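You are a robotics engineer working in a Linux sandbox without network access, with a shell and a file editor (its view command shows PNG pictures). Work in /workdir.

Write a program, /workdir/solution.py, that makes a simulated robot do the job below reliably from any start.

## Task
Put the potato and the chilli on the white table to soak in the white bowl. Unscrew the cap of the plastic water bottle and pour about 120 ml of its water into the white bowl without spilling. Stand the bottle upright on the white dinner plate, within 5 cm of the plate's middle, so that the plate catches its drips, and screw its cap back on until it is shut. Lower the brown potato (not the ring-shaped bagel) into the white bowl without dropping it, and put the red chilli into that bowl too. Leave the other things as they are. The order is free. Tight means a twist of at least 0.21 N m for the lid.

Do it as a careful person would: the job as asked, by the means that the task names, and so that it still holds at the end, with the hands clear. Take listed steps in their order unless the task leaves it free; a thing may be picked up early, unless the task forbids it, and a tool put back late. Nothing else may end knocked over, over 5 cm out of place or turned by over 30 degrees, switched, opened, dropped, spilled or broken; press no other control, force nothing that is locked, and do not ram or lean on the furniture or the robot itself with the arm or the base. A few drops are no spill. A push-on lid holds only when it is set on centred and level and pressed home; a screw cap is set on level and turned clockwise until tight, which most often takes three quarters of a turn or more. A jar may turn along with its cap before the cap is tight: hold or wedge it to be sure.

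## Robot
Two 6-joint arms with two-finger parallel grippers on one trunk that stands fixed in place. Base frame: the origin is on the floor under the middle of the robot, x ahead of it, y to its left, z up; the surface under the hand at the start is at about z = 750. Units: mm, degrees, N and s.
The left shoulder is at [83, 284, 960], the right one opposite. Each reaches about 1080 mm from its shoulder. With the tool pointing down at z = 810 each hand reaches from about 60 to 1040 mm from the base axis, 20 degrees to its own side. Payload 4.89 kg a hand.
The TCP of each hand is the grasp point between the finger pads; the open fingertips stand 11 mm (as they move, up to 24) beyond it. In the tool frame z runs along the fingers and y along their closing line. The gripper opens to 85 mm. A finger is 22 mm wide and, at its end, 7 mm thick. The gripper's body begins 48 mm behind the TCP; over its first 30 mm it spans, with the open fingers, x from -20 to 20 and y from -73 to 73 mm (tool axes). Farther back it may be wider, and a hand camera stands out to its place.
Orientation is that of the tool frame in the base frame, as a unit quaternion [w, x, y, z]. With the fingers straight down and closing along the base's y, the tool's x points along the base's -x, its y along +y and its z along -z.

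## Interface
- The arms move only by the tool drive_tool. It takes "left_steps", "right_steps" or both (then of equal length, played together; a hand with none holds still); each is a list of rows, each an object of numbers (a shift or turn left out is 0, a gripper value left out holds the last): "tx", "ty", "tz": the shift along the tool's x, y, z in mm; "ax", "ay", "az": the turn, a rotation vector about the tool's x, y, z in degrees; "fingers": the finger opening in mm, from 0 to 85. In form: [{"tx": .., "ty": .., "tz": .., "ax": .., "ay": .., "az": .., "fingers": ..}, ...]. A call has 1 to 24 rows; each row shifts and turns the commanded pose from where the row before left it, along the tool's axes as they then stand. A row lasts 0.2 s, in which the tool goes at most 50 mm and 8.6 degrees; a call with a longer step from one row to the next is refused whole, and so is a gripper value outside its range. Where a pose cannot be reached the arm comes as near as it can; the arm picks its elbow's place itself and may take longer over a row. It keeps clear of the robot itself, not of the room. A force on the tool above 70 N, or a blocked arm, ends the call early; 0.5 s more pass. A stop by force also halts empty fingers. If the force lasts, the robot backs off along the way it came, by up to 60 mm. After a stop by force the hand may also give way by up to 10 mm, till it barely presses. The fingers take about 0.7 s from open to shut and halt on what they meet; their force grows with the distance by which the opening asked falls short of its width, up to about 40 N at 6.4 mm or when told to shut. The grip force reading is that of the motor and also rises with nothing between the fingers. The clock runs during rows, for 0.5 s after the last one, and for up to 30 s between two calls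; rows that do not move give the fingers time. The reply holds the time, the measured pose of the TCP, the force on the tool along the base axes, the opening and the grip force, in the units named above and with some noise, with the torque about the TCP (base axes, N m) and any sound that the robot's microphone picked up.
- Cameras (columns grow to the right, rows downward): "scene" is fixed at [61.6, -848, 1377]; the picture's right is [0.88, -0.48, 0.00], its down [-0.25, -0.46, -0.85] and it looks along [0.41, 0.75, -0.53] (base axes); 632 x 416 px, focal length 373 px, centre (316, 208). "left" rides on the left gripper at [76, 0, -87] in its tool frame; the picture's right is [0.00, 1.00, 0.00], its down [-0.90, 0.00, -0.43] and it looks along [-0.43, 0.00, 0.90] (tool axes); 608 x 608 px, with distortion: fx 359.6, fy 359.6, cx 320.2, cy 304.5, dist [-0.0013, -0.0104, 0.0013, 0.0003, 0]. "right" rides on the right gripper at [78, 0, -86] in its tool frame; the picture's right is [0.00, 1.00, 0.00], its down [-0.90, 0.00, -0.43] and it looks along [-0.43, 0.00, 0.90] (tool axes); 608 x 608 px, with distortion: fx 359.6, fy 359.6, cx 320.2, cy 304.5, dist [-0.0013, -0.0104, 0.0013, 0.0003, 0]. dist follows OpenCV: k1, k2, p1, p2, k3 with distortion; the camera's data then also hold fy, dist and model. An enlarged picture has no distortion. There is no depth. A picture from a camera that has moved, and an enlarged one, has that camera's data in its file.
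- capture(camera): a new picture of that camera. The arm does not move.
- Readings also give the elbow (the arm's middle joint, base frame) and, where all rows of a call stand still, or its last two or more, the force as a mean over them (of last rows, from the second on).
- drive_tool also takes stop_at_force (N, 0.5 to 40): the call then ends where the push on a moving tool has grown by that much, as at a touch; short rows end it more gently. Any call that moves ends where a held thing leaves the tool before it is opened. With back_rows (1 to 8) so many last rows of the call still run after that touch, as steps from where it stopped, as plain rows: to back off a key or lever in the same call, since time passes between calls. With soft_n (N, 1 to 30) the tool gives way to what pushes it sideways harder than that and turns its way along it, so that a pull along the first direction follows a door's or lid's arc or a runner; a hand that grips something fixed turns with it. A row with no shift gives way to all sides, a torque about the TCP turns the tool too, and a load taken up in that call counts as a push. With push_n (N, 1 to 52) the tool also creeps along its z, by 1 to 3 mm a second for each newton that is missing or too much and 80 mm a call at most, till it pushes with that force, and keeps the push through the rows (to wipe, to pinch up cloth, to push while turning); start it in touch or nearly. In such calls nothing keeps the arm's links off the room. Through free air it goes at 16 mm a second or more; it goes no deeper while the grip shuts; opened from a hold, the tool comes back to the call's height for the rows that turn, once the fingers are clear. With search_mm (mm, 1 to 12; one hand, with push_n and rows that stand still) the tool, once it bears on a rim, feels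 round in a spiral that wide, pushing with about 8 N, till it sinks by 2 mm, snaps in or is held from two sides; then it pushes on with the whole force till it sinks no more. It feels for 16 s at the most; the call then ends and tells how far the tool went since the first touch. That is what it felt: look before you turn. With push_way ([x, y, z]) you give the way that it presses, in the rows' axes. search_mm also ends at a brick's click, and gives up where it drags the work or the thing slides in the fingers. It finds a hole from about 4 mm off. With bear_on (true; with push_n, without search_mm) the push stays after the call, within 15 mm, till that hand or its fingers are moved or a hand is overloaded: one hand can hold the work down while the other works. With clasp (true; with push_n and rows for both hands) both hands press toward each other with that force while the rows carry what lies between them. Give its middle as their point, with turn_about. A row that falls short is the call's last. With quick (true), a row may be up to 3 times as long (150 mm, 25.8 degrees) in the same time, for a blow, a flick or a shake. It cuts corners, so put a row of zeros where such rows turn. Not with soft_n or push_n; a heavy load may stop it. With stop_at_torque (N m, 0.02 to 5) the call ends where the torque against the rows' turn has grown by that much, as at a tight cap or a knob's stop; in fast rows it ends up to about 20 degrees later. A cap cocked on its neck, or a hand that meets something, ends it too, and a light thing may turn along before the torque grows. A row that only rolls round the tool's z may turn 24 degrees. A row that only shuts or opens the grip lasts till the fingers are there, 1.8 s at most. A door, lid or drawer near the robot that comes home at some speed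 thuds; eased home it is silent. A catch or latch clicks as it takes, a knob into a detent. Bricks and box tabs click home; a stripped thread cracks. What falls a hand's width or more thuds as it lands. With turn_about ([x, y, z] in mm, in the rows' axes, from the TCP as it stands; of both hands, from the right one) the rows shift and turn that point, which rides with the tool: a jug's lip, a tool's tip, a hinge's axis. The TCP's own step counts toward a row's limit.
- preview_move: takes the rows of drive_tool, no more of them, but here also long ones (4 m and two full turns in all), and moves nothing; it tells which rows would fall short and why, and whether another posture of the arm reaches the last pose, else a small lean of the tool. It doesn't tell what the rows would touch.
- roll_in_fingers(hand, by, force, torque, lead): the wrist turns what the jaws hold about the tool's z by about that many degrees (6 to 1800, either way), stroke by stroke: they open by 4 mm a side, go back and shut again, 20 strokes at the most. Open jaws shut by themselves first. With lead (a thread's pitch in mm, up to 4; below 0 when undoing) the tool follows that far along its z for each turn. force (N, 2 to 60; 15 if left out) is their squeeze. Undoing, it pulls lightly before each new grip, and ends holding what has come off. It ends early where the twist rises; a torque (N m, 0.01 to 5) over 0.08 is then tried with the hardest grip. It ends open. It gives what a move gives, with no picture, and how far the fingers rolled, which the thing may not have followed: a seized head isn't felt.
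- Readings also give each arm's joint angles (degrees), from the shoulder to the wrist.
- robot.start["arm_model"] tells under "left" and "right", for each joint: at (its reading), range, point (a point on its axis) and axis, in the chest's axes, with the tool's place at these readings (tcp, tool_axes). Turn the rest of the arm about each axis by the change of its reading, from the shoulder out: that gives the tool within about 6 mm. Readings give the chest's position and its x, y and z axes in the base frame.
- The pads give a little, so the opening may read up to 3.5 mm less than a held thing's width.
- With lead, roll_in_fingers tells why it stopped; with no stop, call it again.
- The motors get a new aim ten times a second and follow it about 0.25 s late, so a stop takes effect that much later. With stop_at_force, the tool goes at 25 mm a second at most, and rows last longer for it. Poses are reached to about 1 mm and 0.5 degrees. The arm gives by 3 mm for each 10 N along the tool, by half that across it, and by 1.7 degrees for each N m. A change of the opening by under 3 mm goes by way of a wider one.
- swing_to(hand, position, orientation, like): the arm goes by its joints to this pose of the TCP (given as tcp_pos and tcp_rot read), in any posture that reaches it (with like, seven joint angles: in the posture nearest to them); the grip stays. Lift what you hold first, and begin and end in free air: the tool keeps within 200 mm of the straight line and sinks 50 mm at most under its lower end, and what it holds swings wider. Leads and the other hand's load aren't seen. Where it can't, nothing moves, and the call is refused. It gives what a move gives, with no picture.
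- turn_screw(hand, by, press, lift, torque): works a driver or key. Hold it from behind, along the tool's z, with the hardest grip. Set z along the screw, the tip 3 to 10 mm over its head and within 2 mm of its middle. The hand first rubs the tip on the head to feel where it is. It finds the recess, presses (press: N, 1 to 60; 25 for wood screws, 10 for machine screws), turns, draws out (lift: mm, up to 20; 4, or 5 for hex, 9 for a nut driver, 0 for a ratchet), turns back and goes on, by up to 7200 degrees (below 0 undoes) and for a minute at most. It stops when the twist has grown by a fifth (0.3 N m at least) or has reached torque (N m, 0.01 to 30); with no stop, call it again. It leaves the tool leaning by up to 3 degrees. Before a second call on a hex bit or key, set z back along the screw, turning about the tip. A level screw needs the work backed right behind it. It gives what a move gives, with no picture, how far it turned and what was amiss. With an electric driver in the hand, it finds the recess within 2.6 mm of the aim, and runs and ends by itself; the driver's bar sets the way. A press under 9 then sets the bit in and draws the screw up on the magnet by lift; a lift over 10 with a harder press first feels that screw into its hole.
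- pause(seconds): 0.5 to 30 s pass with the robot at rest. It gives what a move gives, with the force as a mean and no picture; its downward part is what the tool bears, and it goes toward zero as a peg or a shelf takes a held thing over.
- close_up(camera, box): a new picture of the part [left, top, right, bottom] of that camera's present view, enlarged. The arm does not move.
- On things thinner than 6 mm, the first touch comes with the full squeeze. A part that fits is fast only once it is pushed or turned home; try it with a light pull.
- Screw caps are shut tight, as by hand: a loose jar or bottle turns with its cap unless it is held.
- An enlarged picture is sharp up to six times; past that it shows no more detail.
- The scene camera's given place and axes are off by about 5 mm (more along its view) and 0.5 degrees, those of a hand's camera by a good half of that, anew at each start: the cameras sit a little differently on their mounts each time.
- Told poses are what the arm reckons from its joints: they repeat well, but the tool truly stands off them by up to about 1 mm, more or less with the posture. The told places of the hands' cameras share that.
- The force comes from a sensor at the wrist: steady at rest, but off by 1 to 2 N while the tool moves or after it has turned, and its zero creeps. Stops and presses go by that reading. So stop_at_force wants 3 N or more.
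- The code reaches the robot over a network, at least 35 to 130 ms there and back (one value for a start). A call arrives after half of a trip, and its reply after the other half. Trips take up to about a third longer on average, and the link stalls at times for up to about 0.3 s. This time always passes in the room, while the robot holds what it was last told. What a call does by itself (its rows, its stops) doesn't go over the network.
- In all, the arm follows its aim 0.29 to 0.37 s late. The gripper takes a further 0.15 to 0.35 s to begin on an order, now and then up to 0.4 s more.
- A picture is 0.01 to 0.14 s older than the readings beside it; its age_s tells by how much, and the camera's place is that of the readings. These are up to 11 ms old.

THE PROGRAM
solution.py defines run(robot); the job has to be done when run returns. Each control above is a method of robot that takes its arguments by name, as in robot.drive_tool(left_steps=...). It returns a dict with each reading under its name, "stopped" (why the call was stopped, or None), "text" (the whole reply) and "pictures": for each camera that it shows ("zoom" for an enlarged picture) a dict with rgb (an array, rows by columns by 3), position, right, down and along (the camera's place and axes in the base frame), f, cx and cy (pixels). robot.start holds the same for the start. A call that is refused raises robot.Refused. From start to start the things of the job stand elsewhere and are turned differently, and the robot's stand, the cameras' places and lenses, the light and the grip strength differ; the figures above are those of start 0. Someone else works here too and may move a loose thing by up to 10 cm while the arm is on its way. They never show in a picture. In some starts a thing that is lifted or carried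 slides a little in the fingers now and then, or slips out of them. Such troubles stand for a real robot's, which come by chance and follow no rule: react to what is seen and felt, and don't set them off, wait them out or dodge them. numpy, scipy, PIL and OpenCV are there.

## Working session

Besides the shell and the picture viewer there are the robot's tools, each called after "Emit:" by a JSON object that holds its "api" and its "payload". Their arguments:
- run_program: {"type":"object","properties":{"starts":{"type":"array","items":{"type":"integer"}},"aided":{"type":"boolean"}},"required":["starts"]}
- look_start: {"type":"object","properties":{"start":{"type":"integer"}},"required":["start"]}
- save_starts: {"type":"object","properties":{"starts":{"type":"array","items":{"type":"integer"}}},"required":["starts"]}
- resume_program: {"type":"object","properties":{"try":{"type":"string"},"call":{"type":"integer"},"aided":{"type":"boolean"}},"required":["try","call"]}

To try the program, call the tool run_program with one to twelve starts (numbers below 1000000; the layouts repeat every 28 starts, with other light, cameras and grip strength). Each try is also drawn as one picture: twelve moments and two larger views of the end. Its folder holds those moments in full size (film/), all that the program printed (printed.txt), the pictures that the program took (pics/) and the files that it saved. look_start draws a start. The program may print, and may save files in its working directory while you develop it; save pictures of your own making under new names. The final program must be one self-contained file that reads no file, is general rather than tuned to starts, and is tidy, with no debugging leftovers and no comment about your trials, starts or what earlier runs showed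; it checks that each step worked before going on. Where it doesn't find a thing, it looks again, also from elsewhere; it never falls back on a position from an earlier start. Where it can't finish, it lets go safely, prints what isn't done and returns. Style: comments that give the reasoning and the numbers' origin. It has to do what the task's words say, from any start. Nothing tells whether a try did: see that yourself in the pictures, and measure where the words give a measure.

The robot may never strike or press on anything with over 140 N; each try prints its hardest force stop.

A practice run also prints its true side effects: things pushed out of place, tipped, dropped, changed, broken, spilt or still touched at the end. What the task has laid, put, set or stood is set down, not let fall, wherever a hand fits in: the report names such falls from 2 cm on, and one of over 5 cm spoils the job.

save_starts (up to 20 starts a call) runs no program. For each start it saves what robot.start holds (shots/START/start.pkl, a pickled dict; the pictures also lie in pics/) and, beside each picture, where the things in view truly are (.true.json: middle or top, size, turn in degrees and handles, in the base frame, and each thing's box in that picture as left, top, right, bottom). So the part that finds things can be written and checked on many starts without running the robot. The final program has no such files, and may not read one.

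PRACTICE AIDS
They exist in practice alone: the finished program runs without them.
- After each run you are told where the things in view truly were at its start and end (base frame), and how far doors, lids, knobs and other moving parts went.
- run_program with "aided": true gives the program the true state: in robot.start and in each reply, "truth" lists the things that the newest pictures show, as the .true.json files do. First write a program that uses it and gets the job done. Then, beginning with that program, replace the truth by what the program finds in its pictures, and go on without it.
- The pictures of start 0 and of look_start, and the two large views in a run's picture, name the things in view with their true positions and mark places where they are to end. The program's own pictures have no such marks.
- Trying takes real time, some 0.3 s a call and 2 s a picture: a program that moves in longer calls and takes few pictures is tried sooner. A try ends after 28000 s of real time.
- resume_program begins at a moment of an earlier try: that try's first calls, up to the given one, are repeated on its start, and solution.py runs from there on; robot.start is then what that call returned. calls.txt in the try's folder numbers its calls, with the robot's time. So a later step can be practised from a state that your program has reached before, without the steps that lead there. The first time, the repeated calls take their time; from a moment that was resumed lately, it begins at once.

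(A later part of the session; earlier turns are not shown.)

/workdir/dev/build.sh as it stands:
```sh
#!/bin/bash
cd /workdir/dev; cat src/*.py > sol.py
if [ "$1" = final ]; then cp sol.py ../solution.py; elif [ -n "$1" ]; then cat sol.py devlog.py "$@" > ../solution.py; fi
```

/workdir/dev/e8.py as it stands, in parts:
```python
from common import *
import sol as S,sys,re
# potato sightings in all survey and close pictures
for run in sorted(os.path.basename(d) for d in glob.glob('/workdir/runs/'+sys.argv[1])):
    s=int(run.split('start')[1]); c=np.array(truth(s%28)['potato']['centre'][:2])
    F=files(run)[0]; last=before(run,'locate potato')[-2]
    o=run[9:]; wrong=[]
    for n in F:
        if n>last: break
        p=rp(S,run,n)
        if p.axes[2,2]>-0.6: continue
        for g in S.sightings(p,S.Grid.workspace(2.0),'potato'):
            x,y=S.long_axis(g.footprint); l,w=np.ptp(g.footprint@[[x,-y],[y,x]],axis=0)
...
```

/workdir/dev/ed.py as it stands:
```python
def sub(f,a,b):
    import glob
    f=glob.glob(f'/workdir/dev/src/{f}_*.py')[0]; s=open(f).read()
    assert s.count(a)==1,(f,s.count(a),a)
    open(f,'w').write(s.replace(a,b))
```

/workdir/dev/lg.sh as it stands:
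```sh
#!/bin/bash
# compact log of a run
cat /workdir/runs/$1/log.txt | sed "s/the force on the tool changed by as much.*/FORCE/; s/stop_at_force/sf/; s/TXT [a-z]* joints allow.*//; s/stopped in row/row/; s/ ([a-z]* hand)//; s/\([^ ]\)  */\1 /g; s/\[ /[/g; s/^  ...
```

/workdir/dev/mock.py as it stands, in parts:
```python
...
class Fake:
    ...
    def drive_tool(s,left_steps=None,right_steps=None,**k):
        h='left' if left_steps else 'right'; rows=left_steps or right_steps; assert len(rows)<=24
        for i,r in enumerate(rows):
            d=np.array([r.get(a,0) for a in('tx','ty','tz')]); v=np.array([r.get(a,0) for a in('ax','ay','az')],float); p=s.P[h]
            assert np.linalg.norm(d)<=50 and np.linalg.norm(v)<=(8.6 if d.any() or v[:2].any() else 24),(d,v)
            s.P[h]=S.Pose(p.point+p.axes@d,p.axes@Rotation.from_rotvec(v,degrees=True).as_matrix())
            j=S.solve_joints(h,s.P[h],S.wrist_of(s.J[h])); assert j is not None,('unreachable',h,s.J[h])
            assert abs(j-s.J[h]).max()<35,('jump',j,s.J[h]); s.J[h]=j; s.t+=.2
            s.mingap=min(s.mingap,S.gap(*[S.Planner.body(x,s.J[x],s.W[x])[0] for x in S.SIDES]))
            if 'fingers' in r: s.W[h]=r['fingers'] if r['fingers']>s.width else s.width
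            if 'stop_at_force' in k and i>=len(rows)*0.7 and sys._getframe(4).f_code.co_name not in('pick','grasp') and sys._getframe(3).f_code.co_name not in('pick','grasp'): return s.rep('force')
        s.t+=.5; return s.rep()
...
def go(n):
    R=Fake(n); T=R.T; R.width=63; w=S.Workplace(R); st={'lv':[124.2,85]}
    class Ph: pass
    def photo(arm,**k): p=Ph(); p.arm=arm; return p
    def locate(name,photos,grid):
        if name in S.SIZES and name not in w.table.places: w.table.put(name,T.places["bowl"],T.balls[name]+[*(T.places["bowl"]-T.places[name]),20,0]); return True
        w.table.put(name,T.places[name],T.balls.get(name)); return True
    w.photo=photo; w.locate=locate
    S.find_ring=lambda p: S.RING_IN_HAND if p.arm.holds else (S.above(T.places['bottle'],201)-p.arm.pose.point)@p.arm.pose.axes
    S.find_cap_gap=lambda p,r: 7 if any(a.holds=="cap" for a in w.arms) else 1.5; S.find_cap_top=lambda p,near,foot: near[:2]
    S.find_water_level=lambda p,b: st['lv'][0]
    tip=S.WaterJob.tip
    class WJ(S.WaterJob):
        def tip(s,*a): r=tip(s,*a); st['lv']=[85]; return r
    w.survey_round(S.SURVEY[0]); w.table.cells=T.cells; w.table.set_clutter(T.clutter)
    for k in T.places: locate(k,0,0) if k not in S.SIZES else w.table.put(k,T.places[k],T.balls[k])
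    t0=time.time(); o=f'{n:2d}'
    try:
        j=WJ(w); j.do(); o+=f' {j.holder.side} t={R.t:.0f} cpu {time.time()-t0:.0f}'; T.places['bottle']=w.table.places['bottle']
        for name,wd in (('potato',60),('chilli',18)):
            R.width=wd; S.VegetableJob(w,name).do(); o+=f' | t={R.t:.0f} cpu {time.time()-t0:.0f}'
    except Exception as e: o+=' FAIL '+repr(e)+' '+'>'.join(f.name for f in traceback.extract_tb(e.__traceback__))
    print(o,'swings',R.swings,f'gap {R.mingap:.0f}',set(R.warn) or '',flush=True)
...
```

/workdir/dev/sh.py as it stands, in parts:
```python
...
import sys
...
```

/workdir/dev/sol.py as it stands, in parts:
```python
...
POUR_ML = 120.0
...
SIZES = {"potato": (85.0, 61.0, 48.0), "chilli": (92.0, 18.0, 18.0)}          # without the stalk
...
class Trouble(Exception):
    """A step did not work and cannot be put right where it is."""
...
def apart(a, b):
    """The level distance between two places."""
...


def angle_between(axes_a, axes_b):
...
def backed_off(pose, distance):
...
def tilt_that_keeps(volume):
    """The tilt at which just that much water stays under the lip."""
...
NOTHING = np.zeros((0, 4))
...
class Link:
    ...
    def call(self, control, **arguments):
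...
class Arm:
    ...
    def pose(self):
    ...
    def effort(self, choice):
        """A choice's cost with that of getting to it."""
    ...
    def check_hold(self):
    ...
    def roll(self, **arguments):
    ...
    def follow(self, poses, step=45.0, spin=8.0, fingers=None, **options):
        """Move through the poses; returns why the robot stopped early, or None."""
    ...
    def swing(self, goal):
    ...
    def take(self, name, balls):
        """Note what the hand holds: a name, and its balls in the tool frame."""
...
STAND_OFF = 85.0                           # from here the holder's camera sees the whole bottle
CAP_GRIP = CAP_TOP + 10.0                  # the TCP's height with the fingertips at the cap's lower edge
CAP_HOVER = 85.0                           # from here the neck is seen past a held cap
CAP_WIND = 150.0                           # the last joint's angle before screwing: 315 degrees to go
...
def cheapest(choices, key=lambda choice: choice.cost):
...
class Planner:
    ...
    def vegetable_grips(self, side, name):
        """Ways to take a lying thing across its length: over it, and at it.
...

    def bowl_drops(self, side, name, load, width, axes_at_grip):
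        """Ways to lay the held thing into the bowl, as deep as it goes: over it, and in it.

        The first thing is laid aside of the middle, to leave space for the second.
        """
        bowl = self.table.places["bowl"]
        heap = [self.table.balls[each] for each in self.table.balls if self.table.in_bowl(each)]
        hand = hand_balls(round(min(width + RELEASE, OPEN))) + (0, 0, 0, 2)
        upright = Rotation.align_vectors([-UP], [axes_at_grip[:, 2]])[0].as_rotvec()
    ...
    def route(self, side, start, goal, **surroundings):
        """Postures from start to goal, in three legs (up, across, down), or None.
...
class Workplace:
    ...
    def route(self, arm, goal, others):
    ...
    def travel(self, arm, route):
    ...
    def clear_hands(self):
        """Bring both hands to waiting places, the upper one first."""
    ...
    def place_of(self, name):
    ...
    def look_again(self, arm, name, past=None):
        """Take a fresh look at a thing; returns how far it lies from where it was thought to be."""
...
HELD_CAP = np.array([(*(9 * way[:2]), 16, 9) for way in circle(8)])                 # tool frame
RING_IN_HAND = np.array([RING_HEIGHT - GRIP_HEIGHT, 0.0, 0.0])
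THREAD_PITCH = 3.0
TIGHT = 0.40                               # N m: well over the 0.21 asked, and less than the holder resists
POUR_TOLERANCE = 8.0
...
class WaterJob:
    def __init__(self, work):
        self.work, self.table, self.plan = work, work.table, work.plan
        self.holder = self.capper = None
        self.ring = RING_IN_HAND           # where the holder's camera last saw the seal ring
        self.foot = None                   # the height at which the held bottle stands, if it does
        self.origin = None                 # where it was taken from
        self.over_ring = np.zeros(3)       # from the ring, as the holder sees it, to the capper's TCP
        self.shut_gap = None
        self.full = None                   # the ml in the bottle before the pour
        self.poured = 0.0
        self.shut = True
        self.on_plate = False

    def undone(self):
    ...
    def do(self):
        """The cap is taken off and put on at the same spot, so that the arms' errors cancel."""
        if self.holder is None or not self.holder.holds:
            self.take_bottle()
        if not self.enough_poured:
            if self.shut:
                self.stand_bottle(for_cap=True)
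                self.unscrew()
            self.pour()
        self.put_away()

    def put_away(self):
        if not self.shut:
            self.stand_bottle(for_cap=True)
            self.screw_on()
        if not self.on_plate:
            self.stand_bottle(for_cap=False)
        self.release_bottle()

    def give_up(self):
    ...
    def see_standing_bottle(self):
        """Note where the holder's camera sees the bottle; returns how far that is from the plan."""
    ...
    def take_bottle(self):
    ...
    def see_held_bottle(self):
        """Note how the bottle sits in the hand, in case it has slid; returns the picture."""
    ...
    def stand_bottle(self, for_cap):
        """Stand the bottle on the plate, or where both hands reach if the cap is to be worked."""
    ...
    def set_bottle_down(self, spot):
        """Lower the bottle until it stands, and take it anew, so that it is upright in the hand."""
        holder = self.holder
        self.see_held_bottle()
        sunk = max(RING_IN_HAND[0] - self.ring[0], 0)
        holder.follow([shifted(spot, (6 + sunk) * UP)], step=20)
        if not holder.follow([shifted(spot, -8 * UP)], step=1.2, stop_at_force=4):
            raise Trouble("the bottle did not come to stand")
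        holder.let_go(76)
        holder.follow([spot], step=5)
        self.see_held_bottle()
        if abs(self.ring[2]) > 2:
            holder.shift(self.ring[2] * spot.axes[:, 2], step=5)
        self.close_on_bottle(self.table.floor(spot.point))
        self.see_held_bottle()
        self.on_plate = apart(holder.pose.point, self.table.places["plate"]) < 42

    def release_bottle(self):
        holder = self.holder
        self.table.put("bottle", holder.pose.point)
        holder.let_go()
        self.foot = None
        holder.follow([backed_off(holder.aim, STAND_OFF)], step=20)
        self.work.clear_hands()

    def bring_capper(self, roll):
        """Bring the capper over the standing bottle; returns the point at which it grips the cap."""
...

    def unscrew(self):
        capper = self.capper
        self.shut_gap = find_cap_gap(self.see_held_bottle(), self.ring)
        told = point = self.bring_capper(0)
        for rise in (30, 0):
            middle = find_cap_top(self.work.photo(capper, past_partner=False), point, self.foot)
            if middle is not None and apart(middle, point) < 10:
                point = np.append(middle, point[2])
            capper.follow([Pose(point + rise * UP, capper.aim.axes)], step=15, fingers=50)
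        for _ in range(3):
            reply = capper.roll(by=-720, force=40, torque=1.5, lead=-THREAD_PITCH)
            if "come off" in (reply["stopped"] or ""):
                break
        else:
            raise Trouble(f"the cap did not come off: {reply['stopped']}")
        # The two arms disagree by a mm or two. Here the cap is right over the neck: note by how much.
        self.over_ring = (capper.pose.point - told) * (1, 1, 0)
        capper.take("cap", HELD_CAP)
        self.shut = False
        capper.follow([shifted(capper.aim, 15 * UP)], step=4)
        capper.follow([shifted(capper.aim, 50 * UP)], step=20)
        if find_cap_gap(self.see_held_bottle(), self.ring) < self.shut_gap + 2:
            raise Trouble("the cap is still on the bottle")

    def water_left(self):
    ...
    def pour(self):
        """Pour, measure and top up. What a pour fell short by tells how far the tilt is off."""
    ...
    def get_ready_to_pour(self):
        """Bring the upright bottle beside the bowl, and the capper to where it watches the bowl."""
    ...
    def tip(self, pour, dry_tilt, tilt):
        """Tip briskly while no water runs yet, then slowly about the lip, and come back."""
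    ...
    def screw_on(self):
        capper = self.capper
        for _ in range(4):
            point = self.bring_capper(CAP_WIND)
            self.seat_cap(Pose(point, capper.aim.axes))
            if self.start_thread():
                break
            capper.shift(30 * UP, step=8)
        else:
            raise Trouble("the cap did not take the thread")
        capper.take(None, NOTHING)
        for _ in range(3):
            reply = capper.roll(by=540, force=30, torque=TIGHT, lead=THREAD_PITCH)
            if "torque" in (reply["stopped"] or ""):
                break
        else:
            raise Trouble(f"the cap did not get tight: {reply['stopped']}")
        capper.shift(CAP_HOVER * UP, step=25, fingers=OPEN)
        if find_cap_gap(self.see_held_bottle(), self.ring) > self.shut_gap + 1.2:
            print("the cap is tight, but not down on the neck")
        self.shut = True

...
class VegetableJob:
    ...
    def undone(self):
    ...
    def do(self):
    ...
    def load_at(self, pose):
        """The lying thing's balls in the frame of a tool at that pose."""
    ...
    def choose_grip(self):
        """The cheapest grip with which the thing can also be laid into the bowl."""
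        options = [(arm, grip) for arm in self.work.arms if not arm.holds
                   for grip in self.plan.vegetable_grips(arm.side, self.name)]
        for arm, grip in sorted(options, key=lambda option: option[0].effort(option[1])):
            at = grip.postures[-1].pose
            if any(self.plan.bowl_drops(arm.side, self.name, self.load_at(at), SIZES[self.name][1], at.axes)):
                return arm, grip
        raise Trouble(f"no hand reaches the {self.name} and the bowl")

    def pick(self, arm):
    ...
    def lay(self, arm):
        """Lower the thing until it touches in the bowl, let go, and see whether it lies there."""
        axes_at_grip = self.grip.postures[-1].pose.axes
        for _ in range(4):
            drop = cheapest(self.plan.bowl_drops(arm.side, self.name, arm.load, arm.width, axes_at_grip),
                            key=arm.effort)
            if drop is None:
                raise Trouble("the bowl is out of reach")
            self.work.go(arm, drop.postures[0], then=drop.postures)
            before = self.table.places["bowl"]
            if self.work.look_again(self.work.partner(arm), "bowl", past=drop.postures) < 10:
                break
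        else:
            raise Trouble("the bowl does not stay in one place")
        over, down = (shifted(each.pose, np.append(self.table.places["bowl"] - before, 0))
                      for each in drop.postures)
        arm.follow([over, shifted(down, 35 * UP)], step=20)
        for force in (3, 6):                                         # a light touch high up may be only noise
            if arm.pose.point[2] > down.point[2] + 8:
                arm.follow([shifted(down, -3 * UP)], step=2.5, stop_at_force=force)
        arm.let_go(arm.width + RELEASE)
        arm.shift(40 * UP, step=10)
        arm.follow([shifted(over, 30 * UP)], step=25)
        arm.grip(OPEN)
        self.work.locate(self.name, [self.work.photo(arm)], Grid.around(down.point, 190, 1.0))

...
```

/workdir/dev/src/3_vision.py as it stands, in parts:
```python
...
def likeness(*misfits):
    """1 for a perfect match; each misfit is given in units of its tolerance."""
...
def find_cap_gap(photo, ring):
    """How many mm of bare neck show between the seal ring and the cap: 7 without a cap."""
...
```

View /workdir/view/s.png

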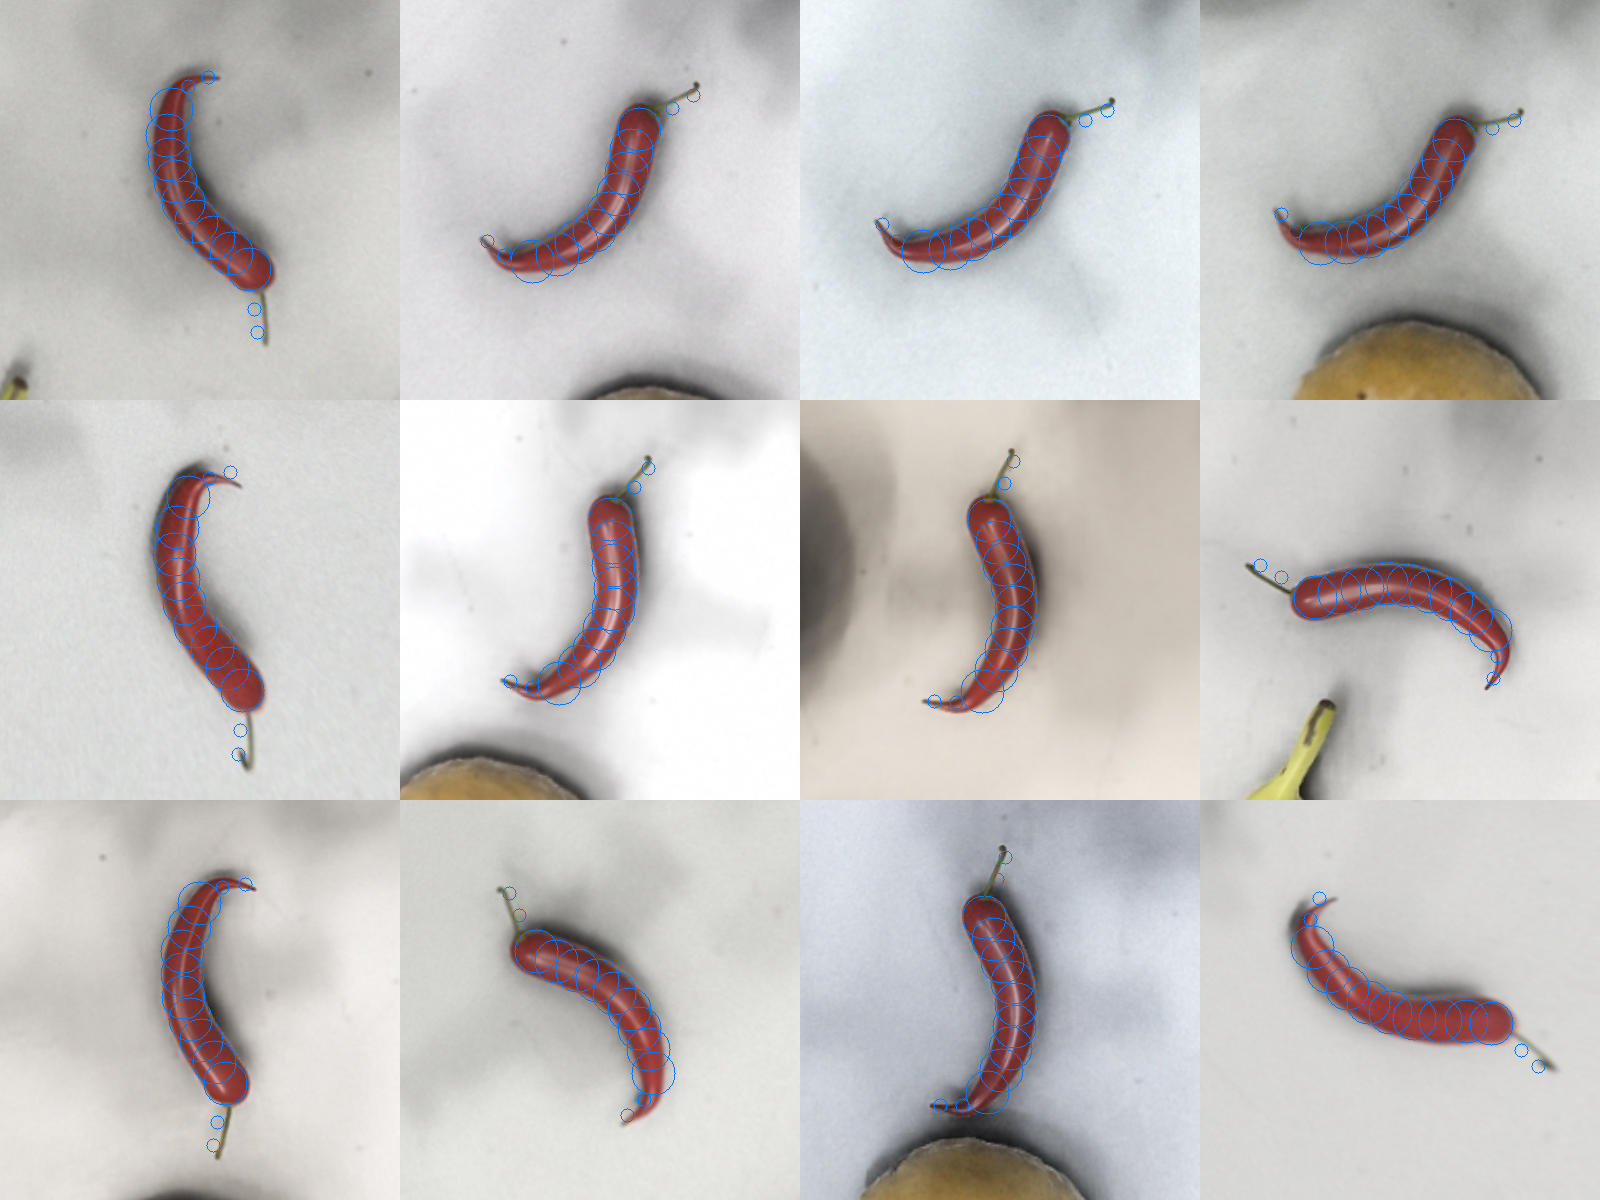

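```bash
cd /workdir/dev && python - <<'E'
from ed import sub
sub(3,'''likeness((width - 62) / 8, (length - 85) / 10, holes / 0.03)''','''likeness((width - 58) / 6, (length - 85) / 7, holes / 0.03)''')
sub(4,'(onward - 0.35 * inward), 3) for out in (15, 24)','(onward - 0.3 * inward), 3) for out in (16, 25)')
# refused swings
sub(5,'''    def swing(self, goal):
        x, y, z, w = Rotation.from_matrix(goal.pose.axes).as_quat().tolist()
        reply = self.link.call("swing_to", hand=self.side, position=goal.pose.point.tolist(),
                               orientation=[w, x, y, z], like=np.insert(goal.joints, 2, 0).tolist())
        self.aim = self.pose if reply["stopped"] else goal.pose
        return reply["stopped"]
''','''    def swing(self, goal):
        x, y, z, w = Rotation.from_matrix(goal.pose.axes).as_quat().tolist()
        reply = self.link.call("swing_to", hand=self.side, position=goal.pose.point.tolist(),
                               orientation=[w, x, y, z], like=np.insert(goal.joints, 2, 0).tolist())
        self.aim = self.pose if reply["stopped"] else goal.pose
        self.check_hold()
        return reply["stopped"]
''')
sub(5,'raise Trouble(f"{control} was refused: {refusal}")','raise NotAllowed(f"{control} was refused: {refusal}")')
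sub(1,'''def turn(axis, degrees):''','''class NotAllowed(Trouble):
    """The robot has refused a call, and nothing has moved."""


def turn(axis, degrees):''')
sub(7,'''    def travel(self, arm, route):
''','''    def travel(self, arm, route):
        """Follow a route. Returns False if it turns the wrist over and the robot won't do so there."""
''')
sub(7,'''            stopped = arm.follow(up, **pace) or arm.swing(route[2][0]) or arm.follow(down, **pace)
''','''            try:
                stopped = arm.follow(up) or arm.swing(route[2][0]) or arm.follow(down)
            except NotAllowed:
                return False
''')
sub(7,''''it fell short'}")
''',''''it fell short'}")
        return True
''')
sub(7,'''            if route:
                self.travel(arm, route)
                return
''','''            if route and self.travel(arm, route):
                return
''')
sub(7,'''            if route:
                self.travel(arm, route)
                return True
''','''            if route and self.travel(arm, route):
                return True
''')
# pour
sub(8,'''POUR_TOLERANCE = 8.0
''','''POUR_TOLERANCE = 7.0
FIRST_POUR = 100.0                         # short of the aim, since half a degree of tilt is 10 ml
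''')
sub(8,'''            tilt = needed(POUR_ML - self.poured) + extra
            if self.tip(self.get_ready_to_pour(), tilt_that_keeps(left) - 4, tilt):
''','''            tilt = needed((POUR_ML if self.poured > 10 else FIRST_POUR) - self.poured) + extra
            if self.tip(self.get_ready_to_pour(), tilt_that_keeps(left) - 3, tilt):
''')
sub(6,'''choice.cost + 3 * cost)''','''choice.cost + 6 * cost)''')
E
./build.sh; python e8.py '009*' | grep '\['; python sh.py 500 2 "009_start100:4" "009_start106:4"; ./lg.sh 009_start107 | sed -n '/> put_away/,$p'
```

```text
100 85x59 84x59 87x60 [(58, array([1124.9, -482.3]), 0.22)]
2
> put_away
> stand_bottle
#55 drive r11 t129 w746 p[599.7 -329.8 1269.7] F[0.2 0. -0.9] g31.6/42.0 
#56 drive l11 t132 w751 p[699.6 -314.6 980.2] F[0.3 0.9 -3.5] g62.4/41.7 
> look_again right plate
#57 drive r8 t135 w759 p[730.7 -262.5 1200.5] F[-0.7 0.2 0.3] g31.6/41.6 
#58 captu r t135 w761 [bottle 698 -313 970 0 y-90] [lid 729 -265 1182 10 y152]
= locate plate [702.1 -319. ]
= look_again 4.4
> set_bottle_down [700.5 -315. 873. ] z[77 -64 0] y-130
#59 captu l t135 w765
= find_ring [82.7 2.1 0. ]
#60 drive l6 t137 w769 p[699.6 -314.3 883.9] F[0.6 1.6 -3.5] g62.4/41.3 
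#61 drive l16 t140 w774 p[699.5 -314.8 873.6] F[0. -2.1 -1.8] g62.4/41.0 {'sf': 4} STOP row 12: FORCE
#62 drive l2 t142 w779 p[699.4 -314.8 873.6] F[-0.1 -1.7 0. ] g76.7/0.1 
#63 drive l2 t143 w781 p[700.2 -314.4 872.6] F[-0.3 -0.8 0.4] g76.7/0.1 
#64 captu l t143 w784 [bottle 697 -314 863 0 y-90]
= find_ring [83.6 3.7 -0.4]
> close_on_bottle 8.0
#65 drive l2 t145 w787 p[700.4 -314.9 872.7] F[-0.6 -0.5 0.2] g62.4/41.7 
#66 captu l t145 w789
= find_ring [83.9 0.2 -0.5]
> screw_on
> bring_capper 150.0
#67 drive r13 t149 w799 p[699.2 -311.7 1068.5] F[-2.2 0.6 -0.7] g31.6/42.0 
= bring_capper [699.6 -312.1 984. ]
> seat_cap [699.6 -312.1 984. ] z[0 0 -100] y-122
#68 drive r6 t151 w803 p[699.8 -312. 998.1] F[-2.5 0.2 -0.2] g31.6/41.4 
#69 drive r20 t154 w811 p[699.4 -312.4 988.5] F[-0.5 -0.4 0.9] g31.6/42.1 {'sf': 4} STOP row 15: FORCE
> start_thread
#70 drive r22 t159 w822 p[699.3 -312.1 986.1] F[3.2 -2.2 4.8] g31.6/41.7 {'push_n': 6, 'stop_at_torque': 0.8}
#71 drive r10 t162 w827 p[699. -311.9 986.1] F[-0.2 0.1 -2.3] g31.6/42.1 {'sf': 5} STOP row 8: FORCE
#72 drive r2 t163 w829 p[699.6 -312.1 986.4] F[-1.1 -0.8 -1.9] g31.6/42.3 
= start_thread True
#73 roll_ r t178 w854 p[698.8 -312.3 985.1] F[-0.3 0.6 -0.4] g47.6/0.1 {'by': 540, 'force': 30, 'torque': 0.4, 'lead': 3.0} STOP the twist at the wrist rose to the torque asked for ['fingers rolled: 39.0', 'strokes: 2']
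#74 drive r5 t179 w859 p[698.6 -311.5 1070.1] F[0.1 0.2 -0.2] g85.1/0.0 
#75 captu l t179 w861 [bottle 699 -313 863 0 y-90] [lid 699 -312 966 0 y-31]
= find_ring [83.9 0.8 -1.1]
= find_cap_gap 1.7
> release_bottle
#76 drive l2 t181 w863 p[700.9 -314.3 873. ] F[-0.6 -0.4 -0.1] g85.1/0.0 
#77 drive l6 t183 w866 p[635.2 -259.5 872.5] F[0. -1.1 -0.1] g85.1/0.0 
> clear_hands
#78 drive r9 t186 w869 p[598.8 -629.7 1150.7] F[-0.9 0. -0.1] g85.1/0.1 
#79 drive l8 t188 w873 p[634.2 -260.5 1149.9] F[-0.6 -0.8 0. ] g85.1/0.0 
#80 swing l t193 w879 p[300.2 330. 1150. ] F[3.5 -4.8 -0.4] g85.1/0.0 
#81 drive l2 t194 w881 p[299.9 329.9 1149.9] F[3.7 -4.8 -0.9] g85.1/0.1 
> do
= choose_grip (left, Choice(0 [582.7 443. 778.1] z[0 0 -100] y103 85.0))
> pick left
#82 drive l11 t198 w888 p[583.1 442.8 908.7] F[1.4 -5.3 0.2] g85.1/0.1 
#83 captu l t198 w889 [lid 699 -314 966 0 y-31]
= find_in_bowl potato None
= locate potato [582.9 443.4]
#84 drive l5 t200 w893 p[581.9 443.7 813.4] F[2.2 -4.4 0.2] g85.1/0.0 
#85 drive l9 t202 w897 p[582. 443.6 777.8] F[-1.1 -0.6 0.3] g85.1/0.1 {'sf': 6}
#86 drive l2 t204 w902 p[582.1 443.7 778.1] F[-1.1 0. 0. ] g59.9/41.2 
#87 drive l4 t206 w905 p[581.8 443.4 797.9] F[-0.7 -1. -1.3] g59.9/41.5 
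#88 drive l6 t208 w909 p[582.2 444. 908.1] F[-0.4 -0.5 -2.2] g59.9/40.8 
= pick True
> lay left
#89 drive l14 t211 w917 p[528.6 19.6 924.4] F[4.1 0.3 -1.5] g59.9/41.2 
> look_again right bowl
#90 drive r16 t216 w925 p[374.1 -71.3 1159.6] F[-2.1 1.4 -1.7] g85.1/0.0 
#91 captu r t216 w927 [potato 529 20 921 0 y-72]
= locate bowl [540.6 23.6]
= look_again 0.5
#92 drive l6 t218 w931 p[529.2 20.1 829.1] F[3.4 0.6 -1.6] g59.9/41.4 
#93 drive l17 t222 w940 p[529.9 19.9 791.8] F[0.4 -0.7 0.1] g59.9/41.5 {'sf': 3}
#94 drive l2 t223 w945 p[529.9 19.8 791. ] F[0.4 -0.5 0.4] g69.7/0.0 
#95 drive l6 t225 w953 p[528.9 19.7 830.5] F[-0.3 -0.4 0. ] g69.7/0.1 
#96 drive l6 t227 w957 p[528.9 19.7 953.9] F[0.4 -0.6 -0.1] g69.7/0.1 
#97 drive l2 t229 w959 p[528.9 19.7 953.9] F[0. -0.3 -0.3] g85.1/0.0 
#98 captu l t229 w961 [bowl 539 24 784 0 y81] [potato 529 19 782 0 y-74]
= find_in_bowl potato [528.6 17.9] 1.07
= locate potato [528.6 17.9]
> do
= choose_grip (left, Choice(0 [792.1 40.4 776.5] z[0 0 -100] y-0 40))
> pick left
#99 drive l10 t233 w969 p[792.2 40.3 906.3] F[1.2 -1.1 0.5] g85.1/0.1 
#100 captu l t233 w972
= find_in_bowl chilli None
= locate chilli [798.3 35.6]
#101 drive l5 t235 w978 p[792.5 38.7 810.9] F[1.2 -0.2 0.1] g40.0/0.1 
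#102 drive l9 t238 w984 p[792.4 38.6 775.5] F[0.9 -0.4 0.5] g40.0/0.1 {'sf': 6}
#103 drive l2 t239 w987 p[792.4 38.6 775.6] F[0.8 -0.4 1. ] g17.6/41.2 
#104 drive l4 t241 w991 p[792.8 38.5 795.4] F[0.7 0.5 -0.8] g17.6/41.9 
#105 drive l6 t242 w997 p[792.3 39.2 905.5] F[0.4 0.1 -0.1] g17.6/41.6 
= pick True
> lay left
#106 drive l9 t245 w1006 p[565.7 17.4 959. ] F[1.8 -0.1 -0.2] g17.6/41.6 
> look_again right bowl
#107 drive r2 t247 w1009 p[374.3 -71.3 1159.7] F[-2.4 1.3 -1.6] g85.1/0.0 
#108 captu r t247 w1012 [chilli 564 7 942 2 y-156]
= locate bowl [539.1 23.5]
= look_again 1.5
#109 drive l6 t249 w1018 p[564.5 16.6 864. ] F[1.1 0.6 0. ] g17.6/41.4 
#110 drive l17 t252 w1025 p[564.4 16.8 840.7] F[0.1 -0.7 1.1] g17.6/42.1 {'sf': 3} STOP row 12: FORCE
#111 drive l7 t254 w1030 p[563.8 16.1 828.2] F[-2.1 0.7 2.8] g17.1/41.3 {'sf': 6}
#112 drive l2 t257 w1035 p[563.3 16.1 828.6] F[-1. 0.5 -1.3] g25.5/0.0 
#113 drive l6 t258 w1039 p[563.7 16. 867.2] F[-0.8 0.8 -1.1] g25.5/0.1 
#114 drive l6 t260 w1041 p[563.5 16.1 989.8] F[-1. 0.8 -0.9] g25.5/0.1 
#115 drive l2 t262 w1044 p[563.5 16.1 989.8] F[-0.7 0.3 -0.9] g84.8/0.0 
#116 captu l t262 w1046 [chilli 562 6 812 15 y-155]
= find_in_bowl chilli [559.1 5.4] 1.26
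= locate chilli [559.1 5.4]
> clear_hands
#117 drive r9 t265 w1048 p[599.5 -329.3 1150.5] F[-1.8 0.9 -0.2] g85.1/0.1 
#118 drive l21 t270 w1057 p[301.9 480.5 1151.1] F[-7. -0.7 0. ] g84.8/0.0 
```

View /workdir/view/s.png

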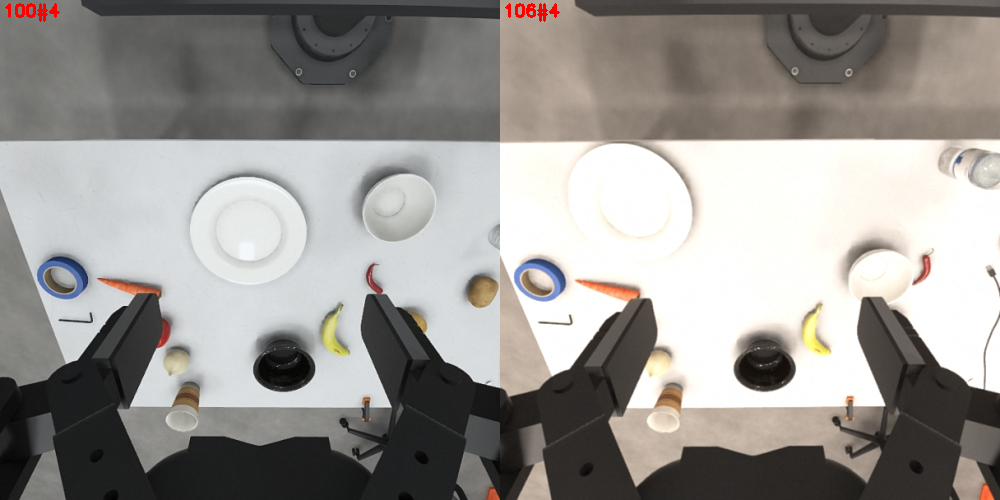

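```bash
cd /workdir/dev && python - <<'E'
from ed import sub
sub(8,'''        self.holder = self.capper = None
''','''        self.holder = self.capper = None
        self.grip = None                   # the Choice by which the bottle was taken
''')
sub(8,'''        self.shut_gap = None
''','''        self.shut_gap = None               # between the ring and the cap, before that was first turned
''')
sub(8,'''        self.shut = True
        self.on_plate = False
''','''        self.capped = self.shut = True
        self.on_plate = False
''')
sub(8,'''        if self.holder is None or not self.holder.holds:
            self.take_bottle()
        if not self.enough_poured:
            if self.shut:
                self.stand_bottle(for_cap=True)
                self.unscrew()
            self.pour()
        self.put_away()

    def put_away(self):
        if not self.shut:
            self.stand_bottle(for_cap=True)
            self.screw_on()
        if not self.on_plate:
            self.stand_bottle(for_cap=False)
        self.release_bottle()
''','''        if self.undone() and not (self.holder and self.holder.holds):
            self.take_bottle()
        if not self.enough_poured:
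            if self.capped:
                self.stand_bottle(for_cap=True)
                self.unscrew()
            self.pour()
        self.put_away()
        self.work.clear_hands()
        self.check_stand()

    def put_away(self):
        if not self.shut:
            self.stand_bottle(for_cap=True)
            if self.capped:                                          # it went on askew: begin anew
                self.unscrew()
            self.screw_on()
        if not self.on_plate:
            self.stand_bottle(for_cap=False)
        if self.holder.holds:
            self.release_bottle()

    def check_stand(self):
        """With the hands clear, see that the bottle stands upright near the plate's middle."""
        for name in ("plate", "bottle"):
            self.work.look_again(self.capper, name)
        self.on_plate = apart(self.table.places["bottle"], self.table.places["plate"]) < NEAR_MIDDLE
        if not self.on_plate:
            raise Trouble("the bottle is off the plate's middle")
''')
sub(8,'''self.table.places["plate"]) < 42''','''self.table.places["plate"]) < NEAR_MIDDLE''')
sub(8,'''THREAD_PITCH = 3.0
''','''NEAR_MIDDLE = 43.0                         # the 50 mm asked, less what the cameras may be off
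THREAD_PITCH = 3.0
''')
sub(8,'''        holder.follow([backed_off(holder.aim, STAND_OFF)], step=20)
        self.work.clear_hands()
''','''        holder.follow([backed_off(holder.aim, STAND_OFF)], step=20)
''')
sub(8,'''        self.shut_gap = find_cap_gap(self.see_held_bottle(), self.ring)
        told = point = self.bring_capper(0)
''','''        if self.shut_gap is None:
            self.shut_gap = self.cap_gap()
        told = point = self.bring_capper(0)
''')
sub(8,'''        for _ in range(3):
            reply = capper.roll(by=-720''','''        self.shut = False
        for _ in range(3):
            reply = capper.roll(by=-720''')
sub(8,'''        self.over_ring = (capper.pose.point - told) * (1, 1, 0)
        capper.take("cap", HELD_CAP)
        self.shut = False
''','''        self.over_ring = self.over_ring + (capper.pose.point - told) * (1, 1, 0)
        capper.take("cap", HELD_CAP)
        self.capped = False
''')
sub(8,'''        if find_cap_gap(self.see_held_bottle(), self.ring) < self.shut_gap + 2:
            raise Trouble("the cap is still on the bottle")
''','''        self.capped = self.cap_gap() < self.shut_gap + 2
        if self.capped:
            raise Trouble("the cap is still on the bottle")
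''')
sub(8,'''    def unscrew(self):''','''    def cap_gap(self):
        return find_cap_gap(self.see_held_bottle(), self.ring)

    def unscrew(self):''')
sub(8,'''        capper = self.capper
        for _ in range(4):
            point = self.bring_capper(CAP_WIND)''','''        capper = self.capper
        if not capper.holds:
            raise Trouble("the cap is lost")
        for _ in range(4):
            point = self.bring_capper(CAP_WIND)''')
sub(8,'''        capper.take(None, NOTHING)
        for _ in range(3):''','''        capper.take(None, NOTHING)
        self.capped = True
        for _ in range(3):''')
sub(8,'''        if find_cap_gap(self.see_held_bottle(), self.ring) > self.shut_gap + 1.2:
            print("the cap is tight, but not down on the neck")
''','''        if self.cap_gap() > self.shut_gap + THREAD_PITCH / 2:
            raise Trouble("the cap is tight, but not down on the neck")
''')
sub(6,'''CAP_HOVER = 85.0                           # from here the neck is seen past a held cap''','''CAP_HOVER = 85.0                           # from here the capper's camera sees the cap's top''')
sub(9,'''        """The cheapest grip with which the thing can also be laid into the bowl."""
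        options = [(arm, grip) for arm in self.work.arms if not arm.holds
                   for grip in self.plan.vegetable_grips(arm.side, self.name)]
        for arm, grip in sorted(options, key=lambda option: option[0].effort(option[1])):
            at = grip.postures[-1].pose
            if any(self.plan.bowl_drops(arm.side, self.name, self.load_at(at), SIZES[self.name][1], at.axes)):
                return arm, grip
        raise Trouble(f"no hand reaches the {self.name} and the bowl")
''','''        """The hand and the grip that cost least, with the best way into the bowl counted in."""
        options = []
        for arm in (arm for arm in self.work.arms if not arm.holds):
            rated = []
            for grip in sorted(self.plan.vegetable_grips(arm.side, self.name), key=arm.effort):
                at = grip.postures[-1].pose
                if all(angle_between(at.axes, axes) > 90 for axes in rated):     # like grips fare alike
                    drop = cheapest(self.plan.bowl_drops(arm.side, self.load_at(at),
                                                         SIZES[self.name][1], at.axes))
                    if drop:
                        rated.append(at.axes)
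                        options.append((arm.effort(grip) + drop.cost, arm, grip))
        if not options:
            raise Trouble(f"no hand reaches the {self.name} and the bowl")
        return min(options, key=lambda option: option[0])[1:]
''')
sub(9,'bowl_drops(arm.side, self.name, arm.load','bowl_drops(arm.side, arm.load')
sub(6,'def bowl_drops(self, side, name, load','def bowl_drops(self, side, load')
E
./build.sh; (python mock.py "range(0,28,2)" > m0.txt & python mock.py "range(1,28,2)" > m1.txt; wait); sort -n m0.txt m1.txt
```

```text
 0 FAIL Trouble("the bottle is off the plate's middle") go>do>check_stand swings 0 gap 48 
 1 FAIL Trouble("the bottle is off the plate's middle") go>do>check_stand swings 0 gap 46 
 2 FAIL Trouble("the bottle is off the plate's middle") go>do>check_stand swings 2 gap 48 
 3 FAIL Trouble("the bottle is off the plate's middle") go>do>check_stand swings 0 gap 46 
 4 FAIL Trouble("the bottle is off the plate's middle") go>do>check_stand swings 2 gap 48 
 5 FAIL Trouble("the bottle is off the plate's middle") go>do>check_stand swings 0 gap 46 
 6 FAIL Trouble("the bottle is off the plate's middle") go>do>check_stand swings 2 gap 47 
 7 FAIL Trouble("the bottle is off the plate's middle") go>do>check_stand swings 2 gap 48 
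 8 FAIL Trouble("the bottle is off the plate's middle") go>do>check_stand swings 0 gap 46 
 9 FAIL Trouble("the bottle is off the plate's middle") go>do>check_stand swings 2 gap 48 
10 FAIL Trouble("the bottle is off the plate's middle") go>do>check_stand swings 2 gap 47 
11 FAIL Trouble("the bottle is off the plate's middle") go>do>check_stand swings 2 gap 48 
12 FAIL Trouble("the bottle is off the plate's middle") go>do>check_stand swings 2 gap 45 
13 FAIL Trouble("the bottle is off the plate's middle") go>do>check_stand swings 2 gap 37 
14 FAIL Trouble("the bottle is off the plate's middle") go>do>check_stand swings 2 gap 48 
15 FAIL Trouble("the bottle is off the plate's middle") go>do>check_stand swings 0 gap 46 
16 FAIL Trouble("the bottle is off the plate's middle") go>do>check_stand swings 2 gap 48 
17 FAIL Trouble("the bottle is off the plate's middle") go>do>check_stand swings 2 gap 29 
18 FAIL Trouble("the bottle is off the plate's middle") go>do>check_stand swings 2 gap 48 
19 FAIL Trouble("the bottle is off the plate's middle") go>do>check_stand swings 2 gap 48 
20 FAIL Trouble("the bottle is off the plate's middle") go>do>check_stand swings 2 gap 48 
21 FAIL Trouble("the bottle is off the plate's middle") go>do>check_stand swings 2 gap 45 
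22 FAIL Trouble("the bottle is off the plate's middle") go>do>check_stand swings 2 gap 35 
23 FAIL Trouble("the bottle is off the plate's middle") go>do>check_stand swings 2 gap 48 
24 FAIL Trouble("the bottle is off the plate's middle") go>do>check_stand swings 2 gap 48 
25 FAIL Trouble("the bottle is off the plate's middle") go>do>check_stand swings 2 gap 47 
26 FAIL Trouble("the bottle is off the plate's middle") go>do>check_stand swings 2 gap 48 
27 FAIL Trouble("the bottle is off the plate's middle") go>do>check_stand swings 2 gap 45 
```

```bash
cd /workdir/dev && python - <<'E'
from ed import sub
sub(8,'''        """With the hands clear, see that the bottle stands upright near the plate's middle."""
        for name in ("plate", "bottle"):
            self.work.look_again(self.capper, name)
        self.on_plate = apart(self.table.places["bottle"], self.table.places["plate"]) < NEAR_MIDDLE
''','''        """With the hands clear, see that the bottle stands near the plate's middle."""
        self.work.look_again(self.capper, "plate")
        self.on_plate = False
        self.on_plate = apart(self.work.place_of("bottle"), self.table.places["plate"]) < NEAR_MIDDLE
''')
sub(8,'''        holder.follow([backed_off(holder.aim, STAND_OFF)], step=20)
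''','''        holder.follow([backed_off(holder.aim, STAND_OFF)], step=20)
        if self.see_standing_bottle() is None:
            self.work.look_again(self.capper, "bottle")
''')
sub(8,'''        self.on_plate = False
        self.on_plate = apart(self.work.place_of("bottle"), ''','''        self.on_plate = apart(self.work.place_of("bottle"), ''')
s=open('mock.py').read()
s=s.replace("        def tip(s,*a)","        def release_bottle(s): T.places['bottle']=s.holder.pose.point[:2]; super().release_bottle()\n        def tip(s,*a)")
s=s.replace("S.VegetableJob(w,name).do(); o+=f' | t=","R.low=1e9; S.VegetableJob(w,name).do(); o+=f' | z {R.low:.0f} t=")
s=s.replace("            if 'fingers' in r: s.W","            if r.get('fingers',0)>s.W[h]==s.width: s.low=s.P[h].point[2]\n            if 'fingers' in r: s.W")
open('mock.py','w').write(s)
E
./build.sh; (python mock.py "range(0,28,2)" > m0.txt & python mock.py "range(1,28,2)" > m1.txt; wait); sort -n m0.txt m1.txt
```

```text
 0 right t=160 cpu 7 | z 800 t=187 cpu 9 | z 845 t=213 cpu 16 swings 0 gap 48 
 1 left t=144 cpu 10 | z 800 t=172 cpu 12 | z 842 t=198 cpu 18 swings 0 gap 46 
 2 left t=151 cpu 7 | z 800 t=179 cpu 9 | z 843 t=202 cpu 14 swings 2 gap 48 
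 3 left t=152 cpu 8 | z 800 t=175 cpu 10 | z 843 t=200 cpu 15 swings 0 gap 46 
 4 left t=152 cpu 9 | z 800 t=177 cpu 10 | z 843 t=205 cpu 25 swings 2 gap 48 
 5 left t=149 cpu 9 | z 800 t=176 cpu 11 | z 843 t=205 cpu 17 swings 0 gap 46 
 6 left t=159 cpu 7 | z 800 t=187 cpu 9 | z 842 t=212 cpu 14 swings 2 gap 47 
 7 left t=156 cpu 7 | z 800 t=183 cpu 10 | z 844 t=213 cpu 18 swings 2 gap 48 
 8 right t=156 cpu 6 | z 800 t=187 cpu 9 | z 850 t=218 cpu 17 swings 0 gap 46 
 9 left t=170 cpu 9 | z 800 t=196 cpu 10 | z 843 t=225 cpu 13 swings 2 gap 48 
10 left t=154 cpu 9 | z 799 t=182 cpu 11 | z 843 t=215 cpu 15 swings 2 gap 47 
11 left t=158 cpu 8 | z 800 t=183 cpu 9 | z 842 t=208 cpu 14 swings 2 gap 48 
12 right t=171 cpu 5 | z 800 t=197 cpu 7 | z 844 t=222 cpu 12 swings 2 gap 45 
13 right t=170 cpu 8 | z 800 t=197 cpu 11 | z 842 t=223 cpu 18 swings 2 gap 37 
14 left t=152 cpu 8 | z 800 t=180 cpu 10 | z 842 t=204 cpu 15 swings 2 gap 45 
15 right t=153 cpu 10 | z 800 t=181 cpu 12 | z 845 t=212 cpu 20 swings 0 gap 46 
16 left t=152 cpu 7 | z 802 t=179 cpu 10 | z 843 t=208 cpu 14 swings 2 gap 45 
17 left t=157 cpu 9 | z 801 t=184 cpu 12 | z 843 t=208 cpu 18 swings 2 gap 29 
18 left t=158 cpu 8 | z 800 t=185 cpu 11 | z 843 t=209 cpu 14 swings 2 gap 48 
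19 left t=151 cpu 7 | z 800 t=176 cpu 10 | z 844 t=199 cpu 18 swings 2 gap 48 
20 left t=154 cpu 8 | z 800 t=181 cpu 11 | z 841 t=211 cpu 20 swings 2 gap 48 
21 right t=168 cpu 7 | z 800 t=194 cpu 10 | z 843 t=218 cpu 14 swings 2 gap 45 
22 right t=166 cpu 7 | z 800 t=193 cpu 9 | z 845 t=215 cpu 20 swings 2 gap 35 
23 left t=154 cpu 8 | z 802 t=183 cpu 12 | z 843 t=212 cpu 15 swings 2 gap 47 
24 left t=151 cpu 8 | z 800 t=176 cpu 12 | z 843 t=203 cpu 17 swings 2 gap 48 
25 left t=155 cpu 7 | z 800 t=181 cpu 10 | z 843 t=210 cpu 15 swings 2 gap 47 
26 left t=152 cpu 7 | z 800 t=178 cpu 10 | z 843 t=203 cpu 14 swings 2 gap 48 
27 left t=152 cpu 8 | z 800 t=178 cpu 11 | z 845 t=203 cpu 18 swings 2 gap 45 
```

```bash
cd /workdir/dev && ./build.sh /dev/null
```

```text
(no output)
```

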